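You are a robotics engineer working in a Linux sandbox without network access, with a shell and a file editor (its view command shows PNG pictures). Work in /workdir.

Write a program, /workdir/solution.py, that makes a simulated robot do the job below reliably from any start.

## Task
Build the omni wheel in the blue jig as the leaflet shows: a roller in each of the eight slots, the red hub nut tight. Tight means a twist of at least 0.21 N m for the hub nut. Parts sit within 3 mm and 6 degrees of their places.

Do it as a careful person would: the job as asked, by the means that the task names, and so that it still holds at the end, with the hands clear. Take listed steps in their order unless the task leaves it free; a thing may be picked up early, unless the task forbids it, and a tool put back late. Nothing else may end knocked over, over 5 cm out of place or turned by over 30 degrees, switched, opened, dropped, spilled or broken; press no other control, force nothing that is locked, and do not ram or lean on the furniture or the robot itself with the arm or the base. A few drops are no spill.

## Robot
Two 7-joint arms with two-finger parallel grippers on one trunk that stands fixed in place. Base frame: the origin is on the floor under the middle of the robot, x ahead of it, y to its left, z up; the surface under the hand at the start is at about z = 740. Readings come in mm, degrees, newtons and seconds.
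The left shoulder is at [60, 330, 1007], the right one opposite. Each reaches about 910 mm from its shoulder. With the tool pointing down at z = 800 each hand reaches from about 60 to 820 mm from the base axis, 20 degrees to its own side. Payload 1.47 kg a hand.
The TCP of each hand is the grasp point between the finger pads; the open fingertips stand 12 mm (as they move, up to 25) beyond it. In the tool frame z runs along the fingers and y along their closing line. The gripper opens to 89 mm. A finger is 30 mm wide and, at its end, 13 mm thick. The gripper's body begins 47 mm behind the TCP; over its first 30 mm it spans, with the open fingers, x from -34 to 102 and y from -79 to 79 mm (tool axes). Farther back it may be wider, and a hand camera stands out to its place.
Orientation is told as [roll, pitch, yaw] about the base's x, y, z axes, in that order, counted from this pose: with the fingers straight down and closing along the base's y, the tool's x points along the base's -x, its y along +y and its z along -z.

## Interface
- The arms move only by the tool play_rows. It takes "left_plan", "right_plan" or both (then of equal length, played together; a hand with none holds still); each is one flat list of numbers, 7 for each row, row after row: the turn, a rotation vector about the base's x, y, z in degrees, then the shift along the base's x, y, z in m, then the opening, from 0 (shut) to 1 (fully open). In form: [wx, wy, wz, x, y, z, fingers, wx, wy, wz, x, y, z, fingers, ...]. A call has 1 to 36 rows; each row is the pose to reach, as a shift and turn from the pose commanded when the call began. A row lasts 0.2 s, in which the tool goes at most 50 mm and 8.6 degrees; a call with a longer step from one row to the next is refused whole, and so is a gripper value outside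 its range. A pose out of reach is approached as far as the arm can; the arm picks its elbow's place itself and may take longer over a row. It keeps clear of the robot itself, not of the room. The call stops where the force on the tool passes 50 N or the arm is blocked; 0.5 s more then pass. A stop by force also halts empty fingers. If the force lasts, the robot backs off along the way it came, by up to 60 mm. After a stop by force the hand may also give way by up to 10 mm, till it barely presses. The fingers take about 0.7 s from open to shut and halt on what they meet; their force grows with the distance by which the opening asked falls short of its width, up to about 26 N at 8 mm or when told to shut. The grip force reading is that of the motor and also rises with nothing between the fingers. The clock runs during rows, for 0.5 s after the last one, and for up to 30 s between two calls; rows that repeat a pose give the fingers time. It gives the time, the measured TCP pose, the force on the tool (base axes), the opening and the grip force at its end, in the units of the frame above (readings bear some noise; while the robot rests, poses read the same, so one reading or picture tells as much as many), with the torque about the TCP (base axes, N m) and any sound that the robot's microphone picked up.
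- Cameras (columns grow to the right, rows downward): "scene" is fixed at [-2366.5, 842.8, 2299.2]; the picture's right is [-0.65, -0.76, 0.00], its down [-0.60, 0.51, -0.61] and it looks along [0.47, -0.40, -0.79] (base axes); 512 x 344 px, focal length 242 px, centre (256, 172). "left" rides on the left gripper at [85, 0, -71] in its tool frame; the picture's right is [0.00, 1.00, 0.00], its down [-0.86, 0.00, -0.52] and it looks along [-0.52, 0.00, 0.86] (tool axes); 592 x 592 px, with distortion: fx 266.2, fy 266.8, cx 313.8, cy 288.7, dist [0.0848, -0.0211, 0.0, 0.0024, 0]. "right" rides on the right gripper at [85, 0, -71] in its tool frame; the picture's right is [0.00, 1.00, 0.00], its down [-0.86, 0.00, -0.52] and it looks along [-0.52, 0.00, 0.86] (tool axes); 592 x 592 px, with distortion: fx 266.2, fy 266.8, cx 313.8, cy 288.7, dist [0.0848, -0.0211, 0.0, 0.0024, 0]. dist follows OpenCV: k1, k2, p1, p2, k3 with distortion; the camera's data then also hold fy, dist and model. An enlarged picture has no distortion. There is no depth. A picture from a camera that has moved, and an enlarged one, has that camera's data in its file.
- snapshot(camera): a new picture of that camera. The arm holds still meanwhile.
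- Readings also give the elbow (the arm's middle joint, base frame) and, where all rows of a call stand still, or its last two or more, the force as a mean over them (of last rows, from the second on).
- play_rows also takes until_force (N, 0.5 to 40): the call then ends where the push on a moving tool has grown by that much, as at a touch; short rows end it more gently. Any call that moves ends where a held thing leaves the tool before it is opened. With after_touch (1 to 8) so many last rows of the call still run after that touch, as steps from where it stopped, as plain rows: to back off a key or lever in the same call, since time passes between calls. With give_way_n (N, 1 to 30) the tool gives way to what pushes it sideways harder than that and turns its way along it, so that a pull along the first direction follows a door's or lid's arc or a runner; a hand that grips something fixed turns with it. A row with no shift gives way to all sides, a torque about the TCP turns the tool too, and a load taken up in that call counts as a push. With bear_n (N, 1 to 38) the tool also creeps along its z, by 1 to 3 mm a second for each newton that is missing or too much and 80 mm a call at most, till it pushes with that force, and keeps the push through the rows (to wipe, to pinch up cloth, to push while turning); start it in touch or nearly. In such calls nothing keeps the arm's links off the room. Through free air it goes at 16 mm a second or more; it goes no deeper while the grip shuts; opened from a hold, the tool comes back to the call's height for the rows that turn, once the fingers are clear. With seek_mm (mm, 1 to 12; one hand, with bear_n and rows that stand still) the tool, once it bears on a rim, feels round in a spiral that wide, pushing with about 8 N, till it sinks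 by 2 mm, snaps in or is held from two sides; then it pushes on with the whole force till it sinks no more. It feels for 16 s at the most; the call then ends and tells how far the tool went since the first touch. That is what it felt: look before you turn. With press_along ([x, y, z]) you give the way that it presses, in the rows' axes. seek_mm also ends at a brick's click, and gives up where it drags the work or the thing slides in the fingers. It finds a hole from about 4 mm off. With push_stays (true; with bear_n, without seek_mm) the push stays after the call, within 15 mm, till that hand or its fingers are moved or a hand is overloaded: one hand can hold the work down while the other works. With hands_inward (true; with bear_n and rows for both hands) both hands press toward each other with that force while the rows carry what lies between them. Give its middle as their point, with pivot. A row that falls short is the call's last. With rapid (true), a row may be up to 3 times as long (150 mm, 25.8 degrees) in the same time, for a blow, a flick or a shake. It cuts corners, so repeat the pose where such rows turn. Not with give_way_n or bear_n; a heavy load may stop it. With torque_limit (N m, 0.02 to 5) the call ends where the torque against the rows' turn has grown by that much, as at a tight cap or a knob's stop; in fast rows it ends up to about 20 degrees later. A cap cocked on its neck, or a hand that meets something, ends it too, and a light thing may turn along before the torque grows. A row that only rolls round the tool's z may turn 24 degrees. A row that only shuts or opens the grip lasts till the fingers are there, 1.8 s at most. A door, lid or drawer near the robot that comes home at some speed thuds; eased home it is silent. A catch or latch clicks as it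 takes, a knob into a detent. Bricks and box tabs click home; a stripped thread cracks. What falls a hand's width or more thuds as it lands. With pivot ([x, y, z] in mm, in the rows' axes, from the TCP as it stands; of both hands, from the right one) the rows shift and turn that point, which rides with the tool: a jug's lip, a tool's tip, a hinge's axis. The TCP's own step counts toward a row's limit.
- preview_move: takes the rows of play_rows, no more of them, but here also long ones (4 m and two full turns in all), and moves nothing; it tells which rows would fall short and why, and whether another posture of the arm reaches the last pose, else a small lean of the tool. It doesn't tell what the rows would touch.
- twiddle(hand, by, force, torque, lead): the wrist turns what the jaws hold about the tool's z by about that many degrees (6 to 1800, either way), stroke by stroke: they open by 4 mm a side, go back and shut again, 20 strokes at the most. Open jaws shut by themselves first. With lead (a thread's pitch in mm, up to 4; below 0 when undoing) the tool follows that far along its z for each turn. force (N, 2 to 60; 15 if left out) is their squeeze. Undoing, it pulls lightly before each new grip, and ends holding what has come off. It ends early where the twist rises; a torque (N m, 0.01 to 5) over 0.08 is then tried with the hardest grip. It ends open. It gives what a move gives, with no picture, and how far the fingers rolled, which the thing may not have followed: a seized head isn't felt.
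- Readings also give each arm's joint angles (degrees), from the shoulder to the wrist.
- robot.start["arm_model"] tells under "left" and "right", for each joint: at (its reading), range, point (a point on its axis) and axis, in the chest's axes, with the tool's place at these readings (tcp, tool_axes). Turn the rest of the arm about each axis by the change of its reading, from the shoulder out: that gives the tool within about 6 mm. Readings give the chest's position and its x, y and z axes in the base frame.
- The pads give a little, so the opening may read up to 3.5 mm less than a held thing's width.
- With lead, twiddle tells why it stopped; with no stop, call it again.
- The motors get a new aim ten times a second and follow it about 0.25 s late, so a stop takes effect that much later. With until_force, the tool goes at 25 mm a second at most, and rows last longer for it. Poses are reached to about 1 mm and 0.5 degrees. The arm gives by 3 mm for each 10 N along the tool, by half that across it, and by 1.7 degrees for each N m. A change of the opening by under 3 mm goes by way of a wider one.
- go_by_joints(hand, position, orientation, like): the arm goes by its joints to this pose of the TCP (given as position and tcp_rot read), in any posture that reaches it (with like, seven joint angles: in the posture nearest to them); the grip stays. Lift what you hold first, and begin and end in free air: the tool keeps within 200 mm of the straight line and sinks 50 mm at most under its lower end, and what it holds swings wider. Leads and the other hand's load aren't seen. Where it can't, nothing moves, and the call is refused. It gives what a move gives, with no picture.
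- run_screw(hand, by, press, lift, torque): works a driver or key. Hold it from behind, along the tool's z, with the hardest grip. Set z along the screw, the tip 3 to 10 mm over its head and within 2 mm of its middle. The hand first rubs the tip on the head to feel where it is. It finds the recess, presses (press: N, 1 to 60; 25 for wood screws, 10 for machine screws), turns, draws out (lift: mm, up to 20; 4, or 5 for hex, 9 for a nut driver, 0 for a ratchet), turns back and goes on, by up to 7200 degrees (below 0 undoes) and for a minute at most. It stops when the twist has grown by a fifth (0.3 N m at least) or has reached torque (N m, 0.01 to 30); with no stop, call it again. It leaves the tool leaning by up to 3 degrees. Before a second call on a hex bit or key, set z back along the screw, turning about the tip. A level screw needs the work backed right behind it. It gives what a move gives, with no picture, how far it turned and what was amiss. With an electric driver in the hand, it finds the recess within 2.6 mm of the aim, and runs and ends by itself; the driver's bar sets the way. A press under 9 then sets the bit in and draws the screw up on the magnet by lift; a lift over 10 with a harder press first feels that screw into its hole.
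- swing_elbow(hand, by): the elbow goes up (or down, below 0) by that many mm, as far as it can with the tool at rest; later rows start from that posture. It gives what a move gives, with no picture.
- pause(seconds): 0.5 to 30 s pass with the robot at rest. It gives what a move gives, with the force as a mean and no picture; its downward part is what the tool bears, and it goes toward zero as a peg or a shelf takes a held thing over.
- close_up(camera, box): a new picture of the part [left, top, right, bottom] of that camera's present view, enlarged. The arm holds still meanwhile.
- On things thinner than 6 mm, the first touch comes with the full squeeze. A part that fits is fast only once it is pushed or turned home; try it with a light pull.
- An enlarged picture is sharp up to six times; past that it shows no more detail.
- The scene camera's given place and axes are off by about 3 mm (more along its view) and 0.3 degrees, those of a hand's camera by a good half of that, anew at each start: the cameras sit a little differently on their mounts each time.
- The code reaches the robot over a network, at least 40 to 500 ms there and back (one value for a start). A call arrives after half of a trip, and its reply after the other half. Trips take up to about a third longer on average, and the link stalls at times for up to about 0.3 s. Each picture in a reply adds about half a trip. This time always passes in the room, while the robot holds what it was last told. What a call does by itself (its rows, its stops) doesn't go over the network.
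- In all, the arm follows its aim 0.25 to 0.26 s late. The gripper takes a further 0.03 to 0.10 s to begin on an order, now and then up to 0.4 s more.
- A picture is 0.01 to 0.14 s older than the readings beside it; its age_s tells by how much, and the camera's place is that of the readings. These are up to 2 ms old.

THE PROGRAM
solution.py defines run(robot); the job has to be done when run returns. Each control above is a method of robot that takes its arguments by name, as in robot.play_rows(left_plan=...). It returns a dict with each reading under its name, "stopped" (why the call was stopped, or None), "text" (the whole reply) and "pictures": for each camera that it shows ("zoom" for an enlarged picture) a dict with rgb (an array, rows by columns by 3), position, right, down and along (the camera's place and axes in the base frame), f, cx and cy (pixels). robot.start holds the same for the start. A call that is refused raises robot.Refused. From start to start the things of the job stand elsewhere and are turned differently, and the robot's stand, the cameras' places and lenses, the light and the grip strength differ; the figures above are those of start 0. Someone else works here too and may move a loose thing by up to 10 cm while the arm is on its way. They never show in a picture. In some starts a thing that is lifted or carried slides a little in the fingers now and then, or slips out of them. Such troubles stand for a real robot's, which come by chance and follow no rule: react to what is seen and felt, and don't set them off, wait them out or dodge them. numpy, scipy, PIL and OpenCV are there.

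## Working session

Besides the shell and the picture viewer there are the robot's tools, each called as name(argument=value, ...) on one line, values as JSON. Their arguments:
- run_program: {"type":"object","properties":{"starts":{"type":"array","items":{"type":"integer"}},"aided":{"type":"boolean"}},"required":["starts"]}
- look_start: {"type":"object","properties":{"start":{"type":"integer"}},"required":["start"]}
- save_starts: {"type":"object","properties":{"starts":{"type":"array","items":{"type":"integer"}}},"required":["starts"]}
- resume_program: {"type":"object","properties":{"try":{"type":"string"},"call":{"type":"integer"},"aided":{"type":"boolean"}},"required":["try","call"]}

Start 0 reads:
time: 0.0
left_position: [433.2, 162.6, 1025.7]
left_tcp_rot: [0.0, 0.0, 0.0]
left_contact_force: [0.1, -0.1, -0.5]
left_torque: [-0.01, 0.0, 0.0]
left_width: 89.1
left_finger_force: 0.1
left_joint angles: [39.6, -13.8, -13.9, 121.3, -3.5, 72.2, -152.9]
left_elbow: [51.4, 352.0, 1303.9]
right_position: [601.7, -285.4, 996.1]
right_tcp_rot: [0.0, 0.0, 0.0]
right_contact_force: [-0.6, -1.1, -0.3]
right_torque: [0.01, 0.0, 0.01]
right_width: 88.8
right_finger_force: 0.1
right_joint angles: [-55.4, 40.5, 82.9, 93.0, -40.5, 83.1, -148.8]
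right_elbow: [213.4, -460.4, 1223.4]
chest position: [-0.1, -0.0, 1007.1]
chest axes: [[1.0, -0.0004, 0.0], [0.0004, 1.0, 0.0], [0.0, 0.0, 1.0]]
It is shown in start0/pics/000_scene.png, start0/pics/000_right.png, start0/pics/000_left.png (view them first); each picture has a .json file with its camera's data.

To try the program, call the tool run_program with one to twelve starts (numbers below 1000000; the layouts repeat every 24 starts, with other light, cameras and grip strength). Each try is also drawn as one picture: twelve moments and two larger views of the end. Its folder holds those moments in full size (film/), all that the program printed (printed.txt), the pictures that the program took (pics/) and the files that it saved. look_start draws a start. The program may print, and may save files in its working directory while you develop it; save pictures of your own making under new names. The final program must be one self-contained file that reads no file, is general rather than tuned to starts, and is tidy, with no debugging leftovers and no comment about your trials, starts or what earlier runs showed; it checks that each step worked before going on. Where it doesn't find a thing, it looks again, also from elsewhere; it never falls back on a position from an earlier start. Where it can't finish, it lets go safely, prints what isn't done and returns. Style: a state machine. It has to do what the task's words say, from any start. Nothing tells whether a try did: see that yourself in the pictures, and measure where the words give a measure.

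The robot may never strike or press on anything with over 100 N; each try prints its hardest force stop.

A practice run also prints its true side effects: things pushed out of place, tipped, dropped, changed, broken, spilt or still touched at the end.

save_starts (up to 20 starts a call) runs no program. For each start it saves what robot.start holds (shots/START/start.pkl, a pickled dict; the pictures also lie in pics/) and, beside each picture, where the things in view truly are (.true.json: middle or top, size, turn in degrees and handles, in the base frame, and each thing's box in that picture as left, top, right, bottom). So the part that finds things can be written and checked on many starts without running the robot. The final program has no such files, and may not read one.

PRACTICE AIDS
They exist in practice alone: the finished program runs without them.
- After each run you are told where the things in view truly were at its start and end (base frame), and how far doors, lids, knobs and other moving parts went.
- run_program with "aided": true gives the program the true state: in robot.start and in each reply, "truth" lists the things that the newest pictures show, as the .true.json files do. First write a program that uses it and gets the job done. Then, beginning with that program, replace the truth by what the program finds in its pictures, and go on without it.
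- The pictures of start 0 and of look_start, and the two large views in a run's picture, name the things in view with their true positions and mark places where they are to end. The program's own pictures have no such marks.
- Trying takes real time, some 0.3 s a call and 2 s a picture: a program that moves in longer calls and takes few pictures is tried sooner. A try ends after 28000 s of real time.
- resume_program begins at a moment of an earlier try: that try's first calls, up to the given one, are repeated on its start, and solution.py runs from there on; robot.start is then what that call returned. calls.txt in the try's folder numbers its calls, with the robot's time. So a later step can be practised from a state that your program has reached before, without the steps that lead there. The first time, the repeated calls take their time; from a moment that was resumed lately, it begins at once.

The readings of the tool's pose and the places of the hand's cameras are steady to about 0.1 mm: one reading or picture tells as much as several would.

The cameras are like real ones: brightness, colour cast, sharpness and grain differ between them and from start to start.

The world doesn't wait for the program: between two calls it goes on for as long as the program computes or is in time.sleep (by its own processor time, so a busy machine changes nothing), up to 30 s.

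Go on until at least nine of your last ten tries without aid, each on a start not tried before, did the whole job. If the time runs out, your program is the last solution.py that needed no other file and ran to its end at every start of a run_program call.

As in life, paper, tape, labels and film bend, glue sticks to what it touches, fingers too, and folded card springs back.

```bash
cd /workdir; ls -laR . | head -50; for f in start0/pics/*.json; do echo $f; cat $f; echo; done; nproc; python3 -c "import cv2, scipy, numpy; print(cv2.__version__, scipy.__version__, numpy.__version__)"; pip list 2>/dev/null
```

```text
.:
total 16
drwxr-xr-x  4 agent agent 4096 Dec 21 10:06 .
drwxr-xr-x 22 root  root  4096 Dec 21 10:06 ..
drwxr-xr-x  2 agent agent 4096 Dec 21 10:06 pics
drwxr-xr-x  3 agent agent 4096 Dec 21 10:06 start0

./pics:
total 8
drwxr-xr-x 2 agent agent 4096 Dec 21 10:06 .
drwxr-xr-x 4 agent agent 4096 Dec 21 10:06 ..

./start0:
total 12
drwxr-xr-x 3 agent agent 4096 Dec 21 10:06 .
drwxr-xr-x 4 agent agent 4096 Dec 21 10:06 ..
drwxr-xr-x 2 agent agent 4096 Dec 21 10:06 pics

./start0/pics:
total 1072
drwxr-xr-x 2 agent agent   4096 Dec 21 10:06 .
drwxr-xr-x 3 agent agent   4096 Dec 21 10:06 ..
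-rw-r--r-- 1 agent agent    267 Jan  1  1970 000_left.json
-rw-r--r-- 1 agent agent 407287 Jan  1  1970 000_left.png
-rw-r--r-- 1 agent agent    269 Jan  1  1970 000_right.json
-rw-r--r-- 1 agent agent 415620 Jan  1  1970 000_right.png
-rw-r--r-- 1 agent agent    199 Jan  1  1970 000_scene.json
-rw-r--r-- 1 agent agent 247249 Jan  1  1970 000_scene.png
start0/pics/000_left.json
{"position": [348.6, 163.5, 1095.8], "right": [0.0008, 1.0, 0.0006], "down": [0.8561, -0.001, 0.5168], "along": [0.5168, 0.0001, -0.8561], "f": 266.2, "cx": 313.8, "cy": 288.7, "fy": 266.8, "dist": [0.0848, -0.0211, 0.0, 0.0024, 0], "model": "radial", "age_s": 0.025}
start0/pics/000_right.json
{"position": [515.9, -284.8, 1067.6], "right": [0.0007, 1.0, 0.0004], "down": [0.8559, -0.0008, 0.5173], "along": [0.5173, 0.0001, -0.8559], "f": 266.2, "cx": 313.8, "cy": 288.7, "fy": 266.8, "dist": [0.0848, -0.0211, 0.0, 0.0024, 0], "model": "radial", "age_s": 0.034}
start0/pics/000_scene.json
{"position": [-2366.5, 842.8, 2299.2], "right": [-0.6496, -0.7602, 0.0], "down": [-0.6004, 0.5131, -0.6134], "along": [0.4663, -0.3985, -0.7898], "f": 242.1, "cx": 256.0, "cy": 172.0, "age_s": 0.014}
2
4.12.0 1.16.1 2.3.5
```

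View /workdir/start0/pics/000_scene.png

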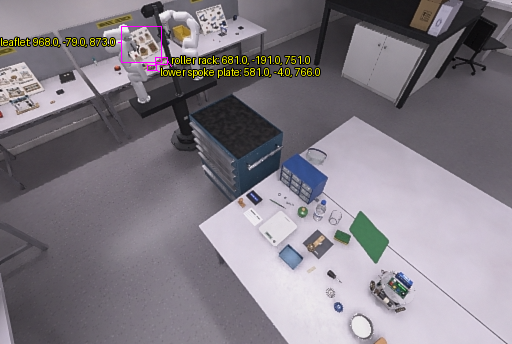

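View /workdir/start0/pics/000_right.png

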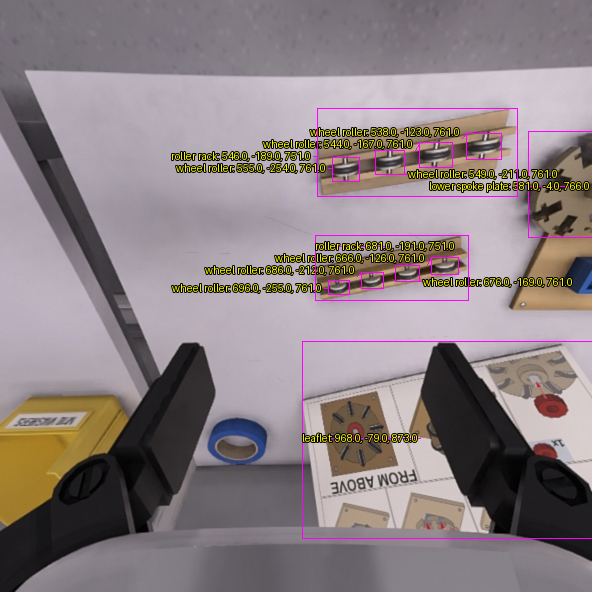

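View /workdir/start0/pics/000_left.png

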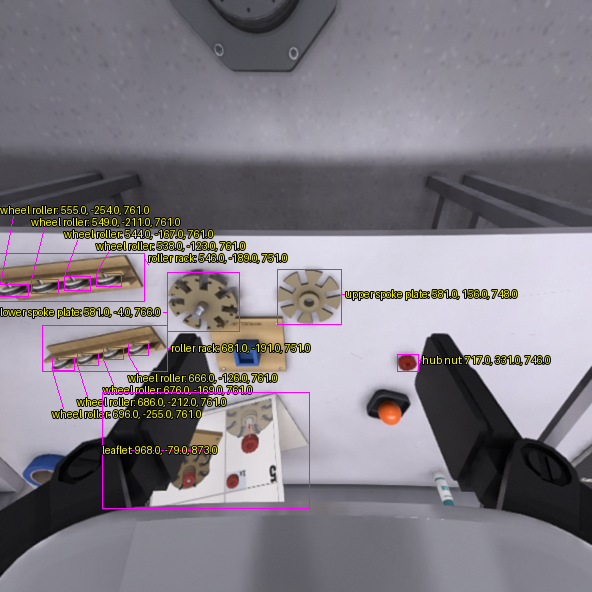

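save_starts(starts=[0,1,2,3,4,5,6,7,8,9,10,11])

```text
shots/0: start.pkl, pics/000_scene.true.json, pics/000_right.true.json, pics/000_left.true.json
shots/1: start.pkl, pics/000_scene.true.json, pics/000_right.true.json, pics/000_left.true.json
shots/2: start.pkl, pics/000_scene.true.json, pics/000_right.true.json, pics/000_left.true.json
shots/3: start.pkl, pics/000_scene.true.json, pics/000_right.true.json, pics/000_left.true.json
shots/4: start.pkl, pics/000_scene.true.json, pics/000_right.true.json, pics/000_left.true.json
shots/5: start.pkl, pics/000_scene.true.json, pics/000_right.true.json, pics/000_left.true.json
shots/6: start.pkl, pics/000_scene.true.json, pics/000_right.true.json, pics/000_left.true.json
shots/7: start.pkl, pics/000_scene.true.json, pics/000_right.true.json, pics/000_left.true.json
shots/8: start.pkl, pics/000_scene.true.json, pics/000_right.true.json, pics/000_left.true.json
shots/9: start.pkl, pics/000_scene.true.json, pics/000_right.true.json, pics/000_left.true.json
shots/10: start.pkl, pics/000_scene.true.json, pics/000_right.true.json, pics/000_left.true.json
shots/11: start.pkl, pics/000_scene.true.json, pics/000_right.true.json, pics/000_left.true.json
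```

save_starts(starts=[12,13,14,15,16,17,18,19,20,21,22,23])

```text
shots/12: start.pkl, pics/000_scene.true.json, pics/000_right.true.json, pics/000_left.true.json
shots/13: start.pkl, pics/000_scene.true.json, pics/000_right.true.json, pics/000_left.true.json
shots/14: start.pkl, pics/000_scene.true.json, pics/000_right.true.json, pics/000_left.true.json
shots/15: start.pkl, pics/000_scene.true.json, pics/000_right.true.json, pics/000_left.true.json
shots/16: start.pkl, pics/000_scene.true.json, pics/000_right.true.json, pics/000_left.true.json
shots/17: start.pkl, pics/000_scene.true.json, pics/000_right.true.json, pics/000_left.true.json
shots/18: start.pkl, pics/000_scene.true.json, pics/000_right.true.json, pics/000_left.true.json
shots/19: start.pkl, pics/000_scene.true.json, pics/000_right.true.json, pics/000_left.true.json
shots/20: start.pkl, pics/000_scene.true.json, pics/000_right.true.json, pics/000_left.true.json
shots/21: start.pkl, pics/000_scene.true.json, pics/000_right.true.json, pics/000_left.true.json
shots/22: start.pkl, pics/000_scene.true.json, pics/000_right.true.json, pics/000_left.true.json
shots/23: start.pkl, pics/000_scene.true.json, pics/000_right.true.json, pics/000_left.true.json
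```

```bash
cd /workdir; ls -R shots/0; cat shots/0/pics/000_left.true.json; echo; python3 -c "
import pickle
s=pickle.load(open('shots/0/start.pkl','rb'))
for k,v in s.items():
    if k=='pictures':
        for c,p in v.items(): print(c,{a:(b.shape if a=='rgb' else b) for a,b in p.items()})
    else: print(k,':',v)
"
```

```text
shots/0:
pics
start.pkl

shots/0/pics:
000_left.json
000_left.png
000_left.true.json
000_right.json
000_right.png
000_right.true.json
000_scene.json
000_scene.png
000_scene.true.json
{"time_s": 0.0, "things": [{"name": "lower spoke plate", "centre": [581.0, -4.0, 766.0], "size": [99.0, 99.0, 52.0], "yaw": -58.0, "tilt": 0, "foot_top_z": [740.0, 792.0], "box": [167, 272, 239, 331]}, {"name": "upper spoke plate", "centre": [581.0, 156.0, 748.0], "size": [99.0, 99.0, 16.0], "yaw": 59.0, "tilt": 0, "foot_top_z": [740.0, 756.0], "box": [277, 269, 341, 324]}, {"name": "wheel roller", "centre": [538.0, -123.0, 761.0], "size": [21.0, 28.0, 28.0], "yaw": 7.0, "tilt": 11, "foot_top_z": [745.0, 777.0], "box": [96, 273, 121, 286]}, {"name": "wheel roller", "centre": [544.0, -167.0, 761.0], "size": [21.0, 28.0, 28.0], "yaw": 7.0, "tilt": 11, "foot_top_z": [745.0, 777.0], "box": [64, 276, 90, 290]}, {"name": "wheel roller", "centre": [549.0, -211.0, 761.0], "size": [21.0, 28.0, 28.0], "yaw": 7.0, "tilt": 11, "foot_top_z": [745.0, 777.0], "box": [31, 279, 58, 293]}, {"name": "wheel roller", "centre": [555.0, -254.0, 761.0], "size": [21.0, 28.0, 28.0], "yaw": 7.0, "tilt": 11, "foot_top_z": [745.0, 777.0], "box": [-1, 284, 28, 296]}, {"name": "wheel roller", "centre": [666.0, -126.0, 761.0], "size": [21.0, 28.0, 28.0], "yaw": 13.0, "tilt": 11, "foot_top_z": [745.0, 777.0], "box": [128, 343, 148, 355]}, {"name": "wheel roller", "centre": [676.0, -169.0, 761.0],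 "size": [21.0, 28.0, 28.0], "yaw": 13.0, "tilt": 11, "foot_top_z": [745.0, 777.0], "box": [103, 347, 123, 359]}, {"name": "wheel roller", "centre": [686.0, -212.0, 761.0], "size": [21.0, 28.0, 28.0], "yaw": 13.0, "tilt": 11, "foot_top_z": [745.0, 777.0], "box": [77, 353, 98, 365]}, {"name": "wheel roller", "centre": [696.0, -255.0, 761.0], "size": [21.0, 28.0, 28.0], "yaw": 13.0, "tilt": 11, "foot_top_z": [745.0, 777.0], "box": [52, 357, 74, 370]}, {"name": "hub nut", "centre": [717.0, 331.0, 746.0], "size": [32.0, 32.0, 13.0], "yaw": -79.0, "tilt": 0, "foot_top_z": [740.0, 753.0], "box": [397, 354, 418, 371]}, {"name": "roller rack", "centre": [546.0, -189.0, 751.0], "size": [184.0, 52.0, 23.0], "yaw": -83.0, "tilt": 0, "foot_top_z": [740.0, 763.0], "box": [-2, 253, 144, 301]}, {"name": "roller rack", "centre": [681.0, -191.0, 751.0], "size": [184.0, 52.0, 23.0], "yaw": -77.0, "tilt": 0, "foot_top_z": [740.0, 763.0], "box": [42, 325, 167, 371]}, {"name": "leaflet", "centre": [968.0, -79.0, 873.0], "size": [420.0, 193.0, 265.0], "yaw": -70.0, "tilt": 0, "foot_top_z": [740.0, 1005.0], "box": [102, 392, 309, 508]}]}
stopped : None
text : time: 0.0
left_position: [433.2, 162.6, 1025.7]
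left_tcp_rot: [0.0, 0.0, 0.0]
left_contact_force: [0.1, -0.1, -0.5]
left_torque: [-0.01, 0.0, 0.0]
left_width: 89.1
left_finger_force: 0.1
left_joint angles: [39.6, -13.8, -13.9, 121.3, -3.5, 72.2, -152.9]
left_elbow: [51.4, 352.0, 1303.9]
right_position: [601.7, -285.4, 996.1]
right_tcp_rot: [0.0, 0.0, 0.0]
right_contact_force: [-0.6, -1.1, -0.3]
right_torque: [0.01, 0.0, 0.01]
right_width: 88.8
right_finger_force: 0.1
right_joint angles: [-55.4, 40.5, 82.9, 93.0, -40.5, 83.1, -148.8]
right_elbow: [213.4, -460.4, 1223.4]
chest position: [-0.1, -0.0, 1007.1]
chest axes: [[1.0, -0.0004, 0.0], [0.0004, 1.0, 0.0], [0.0, 0.0, 1.0]]
time : 0.0
left_position : [433.2, 162.6, 1025.7]
left_tcp_rot : [0.0, 0.0, 0.0]
left_contact_force : [0.1, -0.1, -0.5]
left_torque : [-0.01, 0.0, 0.0]
left_width : 89.1
left_finger_force : 0.1
left_joint angles : [39.6, -13.8, -13.9, 121.3, -3.5, 72.2, -152.9]
left_elbow : [51.4, 352.0, 1303.9]
right_position : [601.7, -285.4, 996.1]
right_tcp_rot : [0.0, 0.0, 0.0]
right_contact_force : [-0.6, -1.1, -0.3]
right_torque : [0.01, 0.0, 0.01]
right_width : 88.8
right_finger_force : 0.1
right_joint angles : [-55.4, 40.5, 82.9, 93.0, -40.5, 83.1, -148.8]
right_elbow : [213.4, -460.4, 1223.4]
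chest position : [-0.1, -0.0, 1007.1]
chest axes : [[1.0, -0.0004, 0.0], [0.0004, 1.0, 0.0], [0.0, 0.0, 1.0]]
scene {'position': array([-2366.5,   842.8,  2299.2]), 'right': array([-0.6496, -0.7602,  0.    ]), 'down': array([-0.6004,  0.5131, -0.6134]), 'along': array([ 0.4663, -0.3985, -0.7898]), 'f': 242.1, 'cx': 256.0, 'cy': 172.0, 'age_s': 0.014, 'rgb': (344, 512, 3)}
right {'position': array([ 515.9, -284.8, 1067.6]), 'right': array([7.e-04, 1.e+00, 4.e-04]), 'down': array([ 8.559e-01, -8.000e-04,  5.173e-01]), 'along': array([ 5.173e-01,  1.000e-04, -8.559e-01]), 'f': 266.2, 'cx': 313.8, 'cy': 288.7, 'fy': 266.8, 'dist': array([ 0.0848, -0.0211,  0.    ,  0.0024,  0.    ]), 'model': 'radial', 'age_s': 0.034, 'rgb': (592, 592, 3)}
left {'position': array([ 348.6,  163.5, 1095.8]), 'right': array([8.e-04, 1.e+00, 6.e-04]), 'down': array([ 0.8561, -0.001 ,  0.5168]), 'along': array([ 5.168e-01,  1.000e-04, -8.561e-01]), 'f': 266.2, 'cx': 313.8, 'cy': 288.7, 'fy': 266.8, 'dist': array([ 0.0848, -0.0211,  0.    ,  0.0024,  0.    ]), 'model': 'radial', 'age_s': 0.025, 'rgb': (592, 592, 3)}
arm_model : {'left': {'at': [39.6, -13.84, -13.92, 121.3, -3.47, 72.18, -152.89], 'range': [[-175.0, 175.0], [-116.0, 118.0], [-175.0, 175.0], [-3.0, 181.0], [-175.0, 175.0], [-95.0, 178.0], [-175.0, 175.0]], 'point': [[60.0, 330.0, 0.0], [60.0, 330.0, 0.0], [6.0, 374.7, 284.5], [52.2, 352.9, 296.7], [365.6, 197.6, 265.5], [365.6, 197.6, 265.5], [433.2, 162.9, 168.6]], 'axis': [[0.0, 0.0, -1.0], [0.6374, 0.7705, 0.0], [0.1843, -0.1525, -0.971], [0.4387, 0.8968, -0.0575], [-0.8473, 0.4341, 0.3059], [0.456, 0.89, 0.0001], [-0.0001, 0.0, 1.0]], 'slides': [False, False, False, False, False, False, False], 'tcp': [433.2, 162.9, 18.8], 'tool_axes': [[-1.0, 0.0003, -0.0001], [0.0003, 1.0, 0.0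], [0.0001, 0.0, -1.0]]}, 'right': {'at': [-55.38, 40.53, 82.91, 93.03, -40.52, 83.08, -148.79], 'range': [[-175.0, 175.0], [-116.0, 118.0], [-175.0, 175.0], [-3.0, 181.0], [-175.0, 175.0], [-95.0, 178.0], [-175.0, 175.0]], 'point': [[60.0, -330.0, 0.0], [60.0, -330.0, 0.0], [168.2, -486.7, 222.7], [213.9, -461.1, 218.5], [536.8, -324.4, 235.8], [536.8, -324.4, 235.8], [601.9, -285.0, 138.8]], 'axis': [[0.0, 0.0, 1.0], [0.8229, 0.5682, 0.0], [0.3692, -0.5348, 0.7601], [-0.327, 0.6908, 0.6449], [0.8492, 0.5142, -0.1202], [-0.518, 0.8554, -0.0001], [0.0003, 0.0001, -1.0]], 'slides': [False, False, False, False, False, False, False], 'tcp': [601.9, -285.0, -11.0], 'tool_axes': [[-1.0, 0.0002, -0.0003], [0.0002, 1.0, 0.0001], [0.0003, 0.0001, -1.0]]}}
```

```bash
cd /workdir; cat > /tmp/ls.py <<'E'
import json,pickle,glob
import numpy as np
from PIL import Image
for s in range(24):
    st=pickle.load(open(f'shots/{s}/start.pkl','rb'))
    T={}
    for c in ['left','right','scene']:
        for t in json.load(open(f'shots/{s}/pics/000_{c}.true.json'))['things']:
            T[(t['name'],tuple(t['centre']))]=t
    print(s,'L',st['left_position'],st['left_tcp_rot'],'R',st['right_position'],st['right_tcp_rot'],'chest',st['chest position'], st['pictures']['left']['f'],st['pictures']['left']['rgb'].shape)
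    for k,t in sorted(T.items()):
        if 'wheel roller' in k[0]: continue
        print('    ',t['name'],t['centre'],t['size'],t['yaw'],t['tilt'],t['foot_top_z'])
    print('     rollers',sum('wheel roller' in k[0] for k in T), set((tuple(t['size']),t['tilt']) for k,t in T.items() if 'wheel roller' in k[0]))
for g in range(4):
    ims=[]
    for s in range(g*6,g*6+6):
        st=pickle.load(open(f'shots/{s}/start.pkl','rb'))
        ims.append(np.hstack([st['pictures']['right']['rgb'],st['pictures']['left']['rgb']]))
    im=np.vstack([np.hstack(ims[i*2:i*2+2]) for i in range(3)])
    Image.fromarray(im).save(f'/tmp/m{g}.png')
E
python3 /tmp/ls.py
```

```text
0 L [433.2, 162.6, 1025.7] [0.0, 0.0, 0.0] R [601.7, -285.4, 996.1] [0.0, 0.0, 0.0] chest [-0.1, -0.0, 1007.1] 266.2 (592, 592, 3)
     hub nut [717.0, 331.0, 746.0] [32.0, 32.0, 13.0] -79.0 0 [740.0, 753.0]
     leaflet [968.0, -79.0, 873.0] [420.0, 193.0, 265.0] -70.0 0 [740.0, 1005.0]
     lower spoke plate [581.0, -4.0, 766.0] [99.0, 99.0, 52.0] -58.0 0 [740.0, 792.0]
     roller rack [546.0, -189.0, 751.0] [184.0, 52.0, 23.0] -83.0 0 [740.0, 763.0]
     roller rack [681.0, -191.0, 751.0] [184.0, 52.0, 23.0] -77.0 0 [740.0, 763.0]
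     upper spoke plate [581.0, 156.0, 748.0] [99.0, 99.0, 16.0] 59.0 0 [740.0, 756.0]
     rollers 8 {((21.0, 28.0, 28.0), 11)}
1 L [390.4, 31.5, 1049.7] [0.0, 0.0, 0.0] R [438.2, -387.1, 1045.7] [0.0, 0.0, 0.0] chest [0.0, -0.1, 1007.0] 266.2 (592, 592, 3)
     hub nut [740.0, 43.0, 746.0] [32.0, 32.0, 13.0] 1.0 0 [740.0, 753.0]
     lower spoke plate [592.0, 6.0, 766.0] [99.0, 99.0, 52.0] -51.0 0 [740.0, 792.0]
     roller rack [566.0, -338.0, 751.0] [184.0, 52.0, 23.0] -107.0 0 [740.0, 763.0]
     roller rack [696.0, -345.0, 751.0] [184.0, 52.0, 23.0] -101.0 0 [740.0, 763.0]
     upper spoke plate [632.0, 226.0, 748.0] [99.0, 99.0, 16.0] 103.0 0 [740.0, 756.0]
     rollers 8 {((21.0, 28.0, 28.0), 11)}
2 L [428.4, 175.3, 1034.5] [0.0, 0.0, 0.0] R [412.4, -210.2, 1040.2] [0.0, -0.1, -0.1] chest [0.1, 0.0, 1007.0] 266.2 (592, 592, 3)
     hub nut [742.0, 308.0, 746.0] [32.0, 32.0, 13.0] 101.0 0 [740.0, 753.0]
     lower spoke plate [569.0, 221.0, 766.0] [99.0, 99.0, 52.0] 165.0 0 [740.0, 792.0]
     roller rack [581.0, -211.0, 751.0] [184.0, 52.0, 23.0] -81.0 0 [740.0, 763.0]
     roller rack [729.0, -177.0, 751.0] [184.0, 52.0, 23.0] -76.0 0 [740.0, 763.0]
     upper spoke plate [551.0, 35.0, 748.0] [99.0, 99.0, 16.0] -123.0 0 [740.0, 756.0]
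     rollers 8 {((21.0, 28.0, 28.0), 11)}
3 L [389.0, 42.6, 1097.0] [0.1, 0.0, 0.0] R [488.5, -437.5, 1002.7] [0.0, 0.0, 0.0] chest [-0.1, 0.0, 1007.0] 266.2 (592, 592, 3)
     lower spoke plate [638.0, -67.0, 766.0] [99.0, 99.0, 52.0] 85.0 0 [740.0, 792.0]
     roller rack [588.0, -335.0, 751.0] [184.0, 52.0, 23.0] -106.0 0 [740.0, 763.0]
     roller rack [750.0, -421.0, 751.0] [184.0, 52.0, 23.0] -87.0 0 [740.0, 763.0]
     upper spoke plate [802.0, -72.0, 748.0] [99.0, 99.0, 16.0] -116.0 0 [740.0, 756.0]
     rollers 8 {((21.0, 28.0, 28.0), 11)}
4 L [424.7, 184.1, 1019.7] [0.0, 0.0, 0.0] R [409.4, -216.5, 1071.8] [0.0, 0.0, -0.1] chest [-0.0, 0.0, 1007.0] 266.2 (592, 592, 3)
     lower spoke plate [552.0, -59.0, 766.0] [99.0, 99.0, 52.0] 93.0 0 [740.0, 792.0]
     roller rack [650.0, -237.0, 751.0] [184.0, 52.0, 23.0] -90.0 0 [740.0, 763.0]
     upper spoke plate [617.0, 130.0, 748.0] [99.0, 99.0, 16.0] 41.0 0 [740.0, 756.0]
     rollers 8 {((21.0, 28.0, 28.0), 11)}
5 L [383.8, 77.4, 1071.4] [0.0, 0.0, 0.0] R [384.8, -257.1, 1074.0] [0.0, 0.0, 0.0] chest [-0.1, -0.1, 1007.0] 266.2 (592, 592, 3)
     hub nut [613.0, 327.0, 746.0] [32.0, 32.0, 13.0] 61.0 0 [740.0, 753.0]
     lower spoke plate [579.0, 19.0, 766.0] [99.0, 99.0, 52.0] 142.0 0 [740.0, 792.0]
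     roller rack [531.0, -200.0, 751.0] [184.0, 52.0, 23.0] -92.0 0 [740.0, 763.0]
     roller rack [689.0, -297.0, 751.0] [184.0, 52.0, 23.0] -119.0 0 [740.0, 763.0]
     upper spoke plate [618.0, 206.0, 748.0] [99.0, 99.0, 16.0] 14.0 0 [740.0, 756.0]
     rollers 8 {((21.0, 28.0, 28.0), 11)}
6 L [446.7, 121.0, 1051.5] [0.0, 0.0, 0.0] R [366.0, -283.2, 1080.0] [0.0, 0.0, 0.0] chest [0.0, 0.0, 1006.9] 266.2 (592, 592, 3)
     hub nut [804.0, 24.0, 746.0] [32.0, 32.0, 13.0] 49.0 0 [740.0, 753.0]
     lower spoke plate [604.0, -56.0, 766.0] [99.0, 99.0, 52.0] 177.0 0 [740.0, 792.0]
     orange ball [714.0, 339.0, 765.0] [43.0, 43.0, 43.0] -160.0 0 [744.0, 787.0]
     roller rack [638.0, -309.0, 751.0] [184.0, 52.0, 23.0] -94.0 0 [740.0, 763.0]
     upper spoke plate [651.0, 181.0, 748.0] [99.0, 99.0, 16.0] -162.0 0 [740.0, 756.0]
     rollers 8 {((21.0, 28.0, 28.0), 11)}
7 L [449.1, 111.3, 1005.2] [0.0, 0.0, 0.0] R [366.5, -282.4, 1094.1] [0.0, 0.0, 0.0] chest [0.0, 0.2, 1007.0] 266.2 (592, 592, 3)
     hub nut [722.0, 192.0, 746.0] [32.0, 32.0, 13.0] -75.0 0 [740.0, 753.0]
     lower spoke plate [590.0, -54.0, 766.0] [99.0, 99.0, 52.0] -44.0 0 [740.0, 792.0]
     roller rack [556.0, -326.0, 751.0] [184.0, 52.0, 23.0] -86.0 0 [740.0, 763.0]
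     upper spoke plate [593.0, 113.0, 748.0] [99.0, 99.0, 16.0] -143.0 0 [740.0, 756.0]
     rollers 8 {((21.0, 28.0, 28.0), 11)}
8 L [450.0, 108.2, 1020.7] [0.0, 0.0, 0.0] R [415.1, -204.7, 1029.9] [0.0, 0.0, 0.0] chest [-0.1, -0.2, 1007.2] 266.2 (592, 592, 3)
     hub nut [835.0, 277.0, 746.0] [32.0, 32.0, 13.0] 65.0 0 [740.0, 753.0]
     lower spoke plate [594.0, 0.0, 766.0] [99.0, 99.0, 52.0] -48.0 0 [740.0, 792.0]
     roller rack [619.0, -272.0, 751.0] [184.0, 52.0, 23.0] -113.0 0 [740.0, 763.0]
     upper spoke plate [580.0, 192.0, 748.0] [99.0, 99.0, 16.0] 3.0 0 [740.0, 756.0]
     rollers 8 {((21.0, 28.0, 28.0), 11)}
9 L [429.8, 171.5, 1009.9] [0.0, 0.0, 0.0] R [404.8, -224.4, 1080.8] [0.0, 0.0, 0.0] chest [0.0, -0.0, 1007.0] 266.2 (592, 592, 3)
     ball dish [693.0, 402.0, 749.0] [72.0, 72.0, 18.0] -86.0 0 [740.0, 758.0]
     hub nut [706.0, 151.0, 746.0] [32.0, 32.0, 13.0] -154.0 0 [740.0, 753.0]
     lower spoke plate [764.0, 253.0, 766.0] [99.0, 99.0, 52.0] 4.0 0 [740.0, 792.0]
     orange ball [693.0, 402.0, 765.0] [43.0, 43.0, 43.0] 179.0 0 [744.0, 787.0]
     roller rack [601.0, -198.0, 751.0] [184.0, 52.0, 23.0] -74.0 0 [740.0, 763.0]
     upper spoke plate [560.0, 98.0, 748.0] [99.0, 99.0, 16.0] -49.0 0 [740.0, 756.0]
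     rollers 8 {((21.0, 28.0, 28.0), 11)}
10 L [461.0, 41.8, 986.9] [0.0, 0.0, 0.0] R [393.9, -350.6, 1097.0] [0.0, 0.0, -0.1] chest [0.0, 0.1, 1006.9] 266.2 (592, 592, 3)
     hub nut [738.0, 123.0, 746.0] [32.0, 32.0, 13.0] -120.0 0 [740.0, 753.0]
     lower spoke plate [562.0, -58.0, 766.0] [99.0, 99.0, 52.0] 156.0 0 [740.0, 792.0]
     roller rack [610.0, -349.0, 751.0] [184.0, 52.0, 23.0] -116.0 0 [740.0, 763.0]
     upper spoke plate [716.0, -6.0, 748.0] [99.0, 99.0, 16.0] 72.0 0 [740.0, 756.0]
     rollers 8 {((21.0, 28.0, 28.0), 11)}
11 L [457.8, 67.6, 1000.8] [0.0, 0.0, 0.0] R [461.0, -414.2, 1035.1] [0.0, 0.0, 0.0] chest [-0.0, -0.0, 1007.2] 266.2 (592, 592, 3)
     hub nut [570.0, -127.0, 746.0] [32.0, 32.0, 13.0] -173.0 0 [740.0, 753.0]
     lower spoke plate [591.0, 125.0, 766.0] [99.0, 99.0, 52.0] -125.0 0 [740.0, 792.0]
     roller rack [554.0, -274.0, 751.0] [184.0, 52.0, 23.0] -89.0 0 [740.0, 763.0]
     roller rack [684.0, -314.0, 751.0] [184.0, 52.0, 23.0] -108.0 0 [740.0, 763.0]
     upper spoke plate [777.0, 9.0, 748.0] [99.0, 99.0, 16.0] -18.0 0 [740.0, 756.0]
     rollers 8 {((21.0, 28.0, 28.0), 11)}
12 L [421.1, 192.5, 1053.0] [0.0, 0.0, 0.0] R [357.1, -598.4, 1057.8] [0.0, 0.0, 0.0] chest [-0.3, 0.1, 1007.0] 266.2 (592, 592, 3)
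     lower spoke plate [583.0, 310.0, 766.0] [99.0, 99.0, 52.0] 20.0 0 [740.0, 792.0]
     upper spoke plate [562.0, 106.0, 748.0] [99.0, 99.0, 16.0] -92.0 0 [740.0, 756.0]
     rollers 8 {((21.0, 28.0, 28.0), 11)}
13 L [449.6, 109.9, 1040.1] [0.0, 0.0, 0.0] R [384.5, -257.3, 1053.9] [0.0, 0.0, -0.1] chest [0.1, -0.0, 1007.1] 266.2 (592, 592, 3)
     hub nut [743.0, 263.0, 746.0] [32.0, 32.0, 13.0] -150.0 0 [740.0, 753.0]
     lower spoke plate [617.0, 91.0, 766.0] [99.0, 99.0, 52.0] 170.0 0 [740.0, 792.0]
     roller rack [604.0, -287.0, 751.0] [184.0, 52.0, 23.0] -98.0 0 [740.0, 763.0]
     roller rack [700.0, -241.0, 751.0] [184.0, 52.0, 23.0] -90.0 0 [740.0, 763.0]
     upper spoke plate [583.0, 272.0, 748.0] [99.0, 99.0, 16.0] -145.0 0 [740.0, 756.0]
     rollers 8 {((21.0, 28.0, 28.0), 11)}
14 L [388.6, 47.9, 1096.8] [0.0, 0.0, 0.0] R [459.3, -303.8, 995.2] [0.0, 0.0, 0.0] chest [-0.0, 0.0, 1007.0] 266.2 (592, 592, 3)
     hub nut [556.0, 204.0, 746.0] [32.0, 32.0, 13.0] -25.0 0 [740.0, 753.0]
     lower spoke plate [600.0, -126.0, 766.0] [99.0, 99.0, 52.0] 19.0 0 [740.0, 792.0]
     roller rack [614.0, -309.0, 751.0] [184.0, 52.0, 23.0] -87.0 0 [740.0, 763.0]
     roller rack [774.0, -278.0, 751.0] [184.0, 52.0, 23.0] -73.0 0 [740.0, 763.0]
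     upper spoke plate [719.0, 71.0, 748.0] [99.0, 99.0, 16.0] -115.0 0 [740.0, 756.0]
     rollers 8 {((21.0, 28.0, 28.0), 11)}
15 L [377.3, 104.8, 1066.7] [0.0, 0.0, 0.0] R [404.1, -225.2, 1046.2] [0.0, 0.0, -0.1] chest [0.1, -0.0, 1007.0] 266.2 (592, 592, 3)
     hub nut [652.0, 132.0, 746.0] [32.0, 32.0, 13.0] -93.0 0 [740.0, 753.0]
     lower spoke plate [591.0, -22.0, 766.0] [99.0, 99.0, 52.0] 63.0 0 [740.0, 792.0]
     roller rack [621.0, -267.0, 751.0] [184.0, 52.0, 23.0] -96.0 0 [740.0, 763.0]
     roller rack [736.0, -264.0, 751.0] [184.0, 52.0, 23.0] -94.0 0 [740.0, 763.0]
     upper spoke plate [641.0, 267.0, 748.0] [99.0, 99.0, 16.0] -114.0 0 [740.0, 756.0]
     rollers 8 {((21.0, 28.0, 28.0), 11)}
16 L [445.8, 124.3, 1037.0] [0.0, 0.0, 0.0] R [513.1, -348.7, 1004.8] [0.0, 0.0, 0.0] chest [0.1, -0.0, 1007.0] 266.2 (592, 592, 3)
     hub nut [602.0, 339.0, 746.0] [32.0, 32.0, 13.0] -9.0 0 [740.0, 753.0]
     lower spoke plate [802.0, -38.0, 766.0] [99.0, 99.0, 52.0] -133.0 0 [740.0, 792.0]
     roller rack [623.0, -224.0, 751.0] [184.0, 52.0, 23.0] -97.0 0 [740.0, 763.0]
     roller rack [730.0, -250.0, 751.0] [184.0, 52.0, 23.0] -85.0 0 [740.0, 763.0]
     upper spoke plate [616.0, 214.0, 748.0] [99.0, 99.0, 16.0] -22.0 0 [740.0, 756.0]
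     rollers 8 {((21.0, 28.0, 28.0), 11)}
17 L [442.2, 136.9, 1028.8] [0.0, 0.0, 0.0] R [554.4, -344.1, 1025.0] [0.0, -0.1, -0.1] chest [-0.1, -0.1, 1007.0] 266.2 (592, 592, 3)
     hub nut [570.0, 254.0, 746.0] [32.0, 32.0, 13.0] 71.0 0 [740.0, 753.0]
     lower spoke plate [590.0, 159.0, 766.0] [99.0, 99.0, 52.0] 103.0 0 [740.0, 792.0]
     roller rack [632.0, -283.0, 751.0] [184.0, 52.0, 23.0] -105.0 0 [740.0, 763.0]
     roller rack [769.0, -260.0, 751.0] [184.0, 52.0, 23.0] -84.0 0 [740.0, 763.0]
     upper spoke plate [802.0, 163.0, 748.0] [99.0, 99.0, 16.0] 168.0 0 [740.0, 756.0]
     rollers 8 {((21.0, 28.0, 28.0), 11)}
18 L [388.3, 50.4, 1097.1] [0.0, 0.0, -0.1] R [408.5, -217.3, 1022.9] [0.0, 0.0, 0.0] chest [0.0, 0.0, 1007.0] 266.2 (592, 592, 3)
     hub nut [571.0, 320.0, 746.0] [32.0, 32.0, 13.0] -19.0 0 [740.0, 753.0]
     lower spoke plate [564.0, 114.0, 766.0] [99.0, 99.0, 52.0] -82.0 0 [740.0, 792.0]
     roller rack [565.0, -350.0, 751.0] [184.0, 52.0, 23.0] -110.0 0 [740.0, 763.0]
     upper spoke plate [705.0, 93.0, 748.0] [99.0, 99.0, 16.0] 33.0 0 [740.0, 756.0]
     rollers 8 {((21.0, 28.0, 28.0), 11)}
19 L [384.7, 257.3, 1064.6] [0.0, 0.0, 0.0] R [374.0, -116.2, 1094.4] [0.0, 0.0, 0.0] chest [-0.0, 0.2, 1007.0] 266.2 (592, 592, 3)
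     hub nut [582.0, 216.0, 746.0] [32.0, 32.0, 13.0] 74.0 0 [740.0, 753.0]
     lower spoke plate [740.0, 254.0, 766.0] [99.0, 99.0, 52.0] -15.0 0 [740.0, 792.0]
     roller rack [554.0, 20.0, 751.0] [184.0, 52.0, 23.0] -74.0 0 [740.0, 763.0]
     upper spoke plate [657.0, 494.0, 748.0] [99.0, 99.0, 16.0] 156.0 0 [740.0, 756.0]
     rollers 8 {((21.0, 28.0, 28.0), 11)}
20 L [361.6, 150.7, 1090.0] [0.0, 0.0, -0.1] R [404.3, -225.1, 1042.2] [0.0, 0.0, -0.1] chest [-0.2, -0.1, 1006.9] 266.2 (592, 592, 3)
     hub nut [645.0, 343.0, 746.0] [32.0, 32.0, 13.0] -142.0 0 [740.0, 753.0]
     lower spoke plate [616.0, 200.0, 766.0] [99.0, 99.0, 52.0] -141.0 0 [740.0, 792.0]
     roller rack [585.0, -217.0, 751.0] [184.0, 52.0, 23.0] -79.0 0 [740.0, 763.0]
     roller rack [711.0, -189.0, 751.0] [184.0, 52.0, 23.0] -93.0 0 [740.0, 763.0]
     upper spoke plate [783.0, 199.0, 748.0] [99.0, 99.0, 16.0] -56.0 0 [740.0, 756.0]
     rollers 8 {((21.0, 28.0, 28.0), 11)}
21 L [443.3, 131.5, 1057.3] [-0.1, 0.0, -0.1] R [422.7, -279.9, 1039.6] [0.0, 0.0, -0.1] chest [-0.0, -0.1, 1007.0] 266.2 (592, 592, 3)
     ball dish [704.0, 291.0, 749.0] [72.0, 72.0, 18.0] -86.0 0 [740.0, 758.0]
     hub nut [706.0, 207.0, 746.0] [32.0, 32.0, 13.0] -35.0 0 [740.0, 753.0]
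     lower spoke plate [812.0, -38.0, 766.0] [99.0, 99.0, 52.0] 89.0 0 [740.0, 792.0]
     orange ball [704.0, 291.0, 765.0] [43.0, 43.0, 43.0] 179.0 0 [744.0, 787.0]
     roller rack [531.0, -207.0, 751.0] [184.0, 52.0, 23.0] -87.0 0 [740.0, 763.0]
     roller rack [756.0, -285.0, 751.0] [184.0, 52.0, 23.0] -64.0 0 [740.0, 763.0]
     upper spoke plate [598.0, 29.0, 748.0] [99.0, 99.0, 16.0] -170.0 0 [740.0, 756.0]
     rollers 8 {((21.0, 28.0, 28.0), 11)}
22 L [455.1, 83.3, 1006.7] [0.0, 0.0, 0.0] R [492.0, -328.1, 997.3] [0.0, 0.0, -0.1] chest [0.1, 0.0, 1006.9] 266.2 (592, 592, 3)
     ball dish [746.0, 244.0, 749.0] [72.0, 72.0, 18.0] -53.0 0 [740.0, 758.0]
     hub nut [588.0, 173.0, 746.0] [32.0, 32.0, 13.0] 20.0 0 [740.0, 753.0]
     lower spoke plate [790.0, -109.0, 766.0] [99.0, 99.0, 52.0] 5.0 0 [740.0, 792.0]
     orange ball [746.0, 244.0, 765.0] [43.0, 43.0, 43.0] -148.0 0 [744.0, 787.0]
     roller rack [629.0, -379.0, 751.0] [184.0, 52.0, 23.0] -89.0 0 [740.0, 763.0]
     roller rack [753.0, -308.0, 751.0] [184.0, 52.0, 23.0] -110.0 0 [740.0, 763.0]
     upper spoke plate [761.0, 76.0, 748.0] [99.0, 99.0, 16.0] -118.0 0 [740.0, 756.0]
     rollers 8 {((21.0, 28.0, 28.0), 11)}
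23 L [380.9, 91.2, 1072.2] [0.0, 0.0, 0.0] R [385.7, -255.9, 1065.5] [0.0, 0.0, -0.1] chest [0.2, -0.0, 1007.1] 266.2 (592, 592, 3)
     hub nut [780.0, 86.0, 746.0] [32.0, 32.0, 13.0] 13.0 0 [740.0, 753.0]
     lower spoke plate [597.0, -11.0, 766.0] [99.0, 99.0, 52.0] -99.0 0 [740.0, 792.0]
     roller rack [583.0, -227.0, 751.0] [184.0, 52.0, 23.0] -55.0 0 [740.0, 763.0]
     upper spoke plate [797.0, -105.0, 748.0] [99.0, 99.0, 16.0] -87.0 0 [740.0, 756.0]
     rollers 8 {((21.0, 28.0, 28.0), 11)}
```

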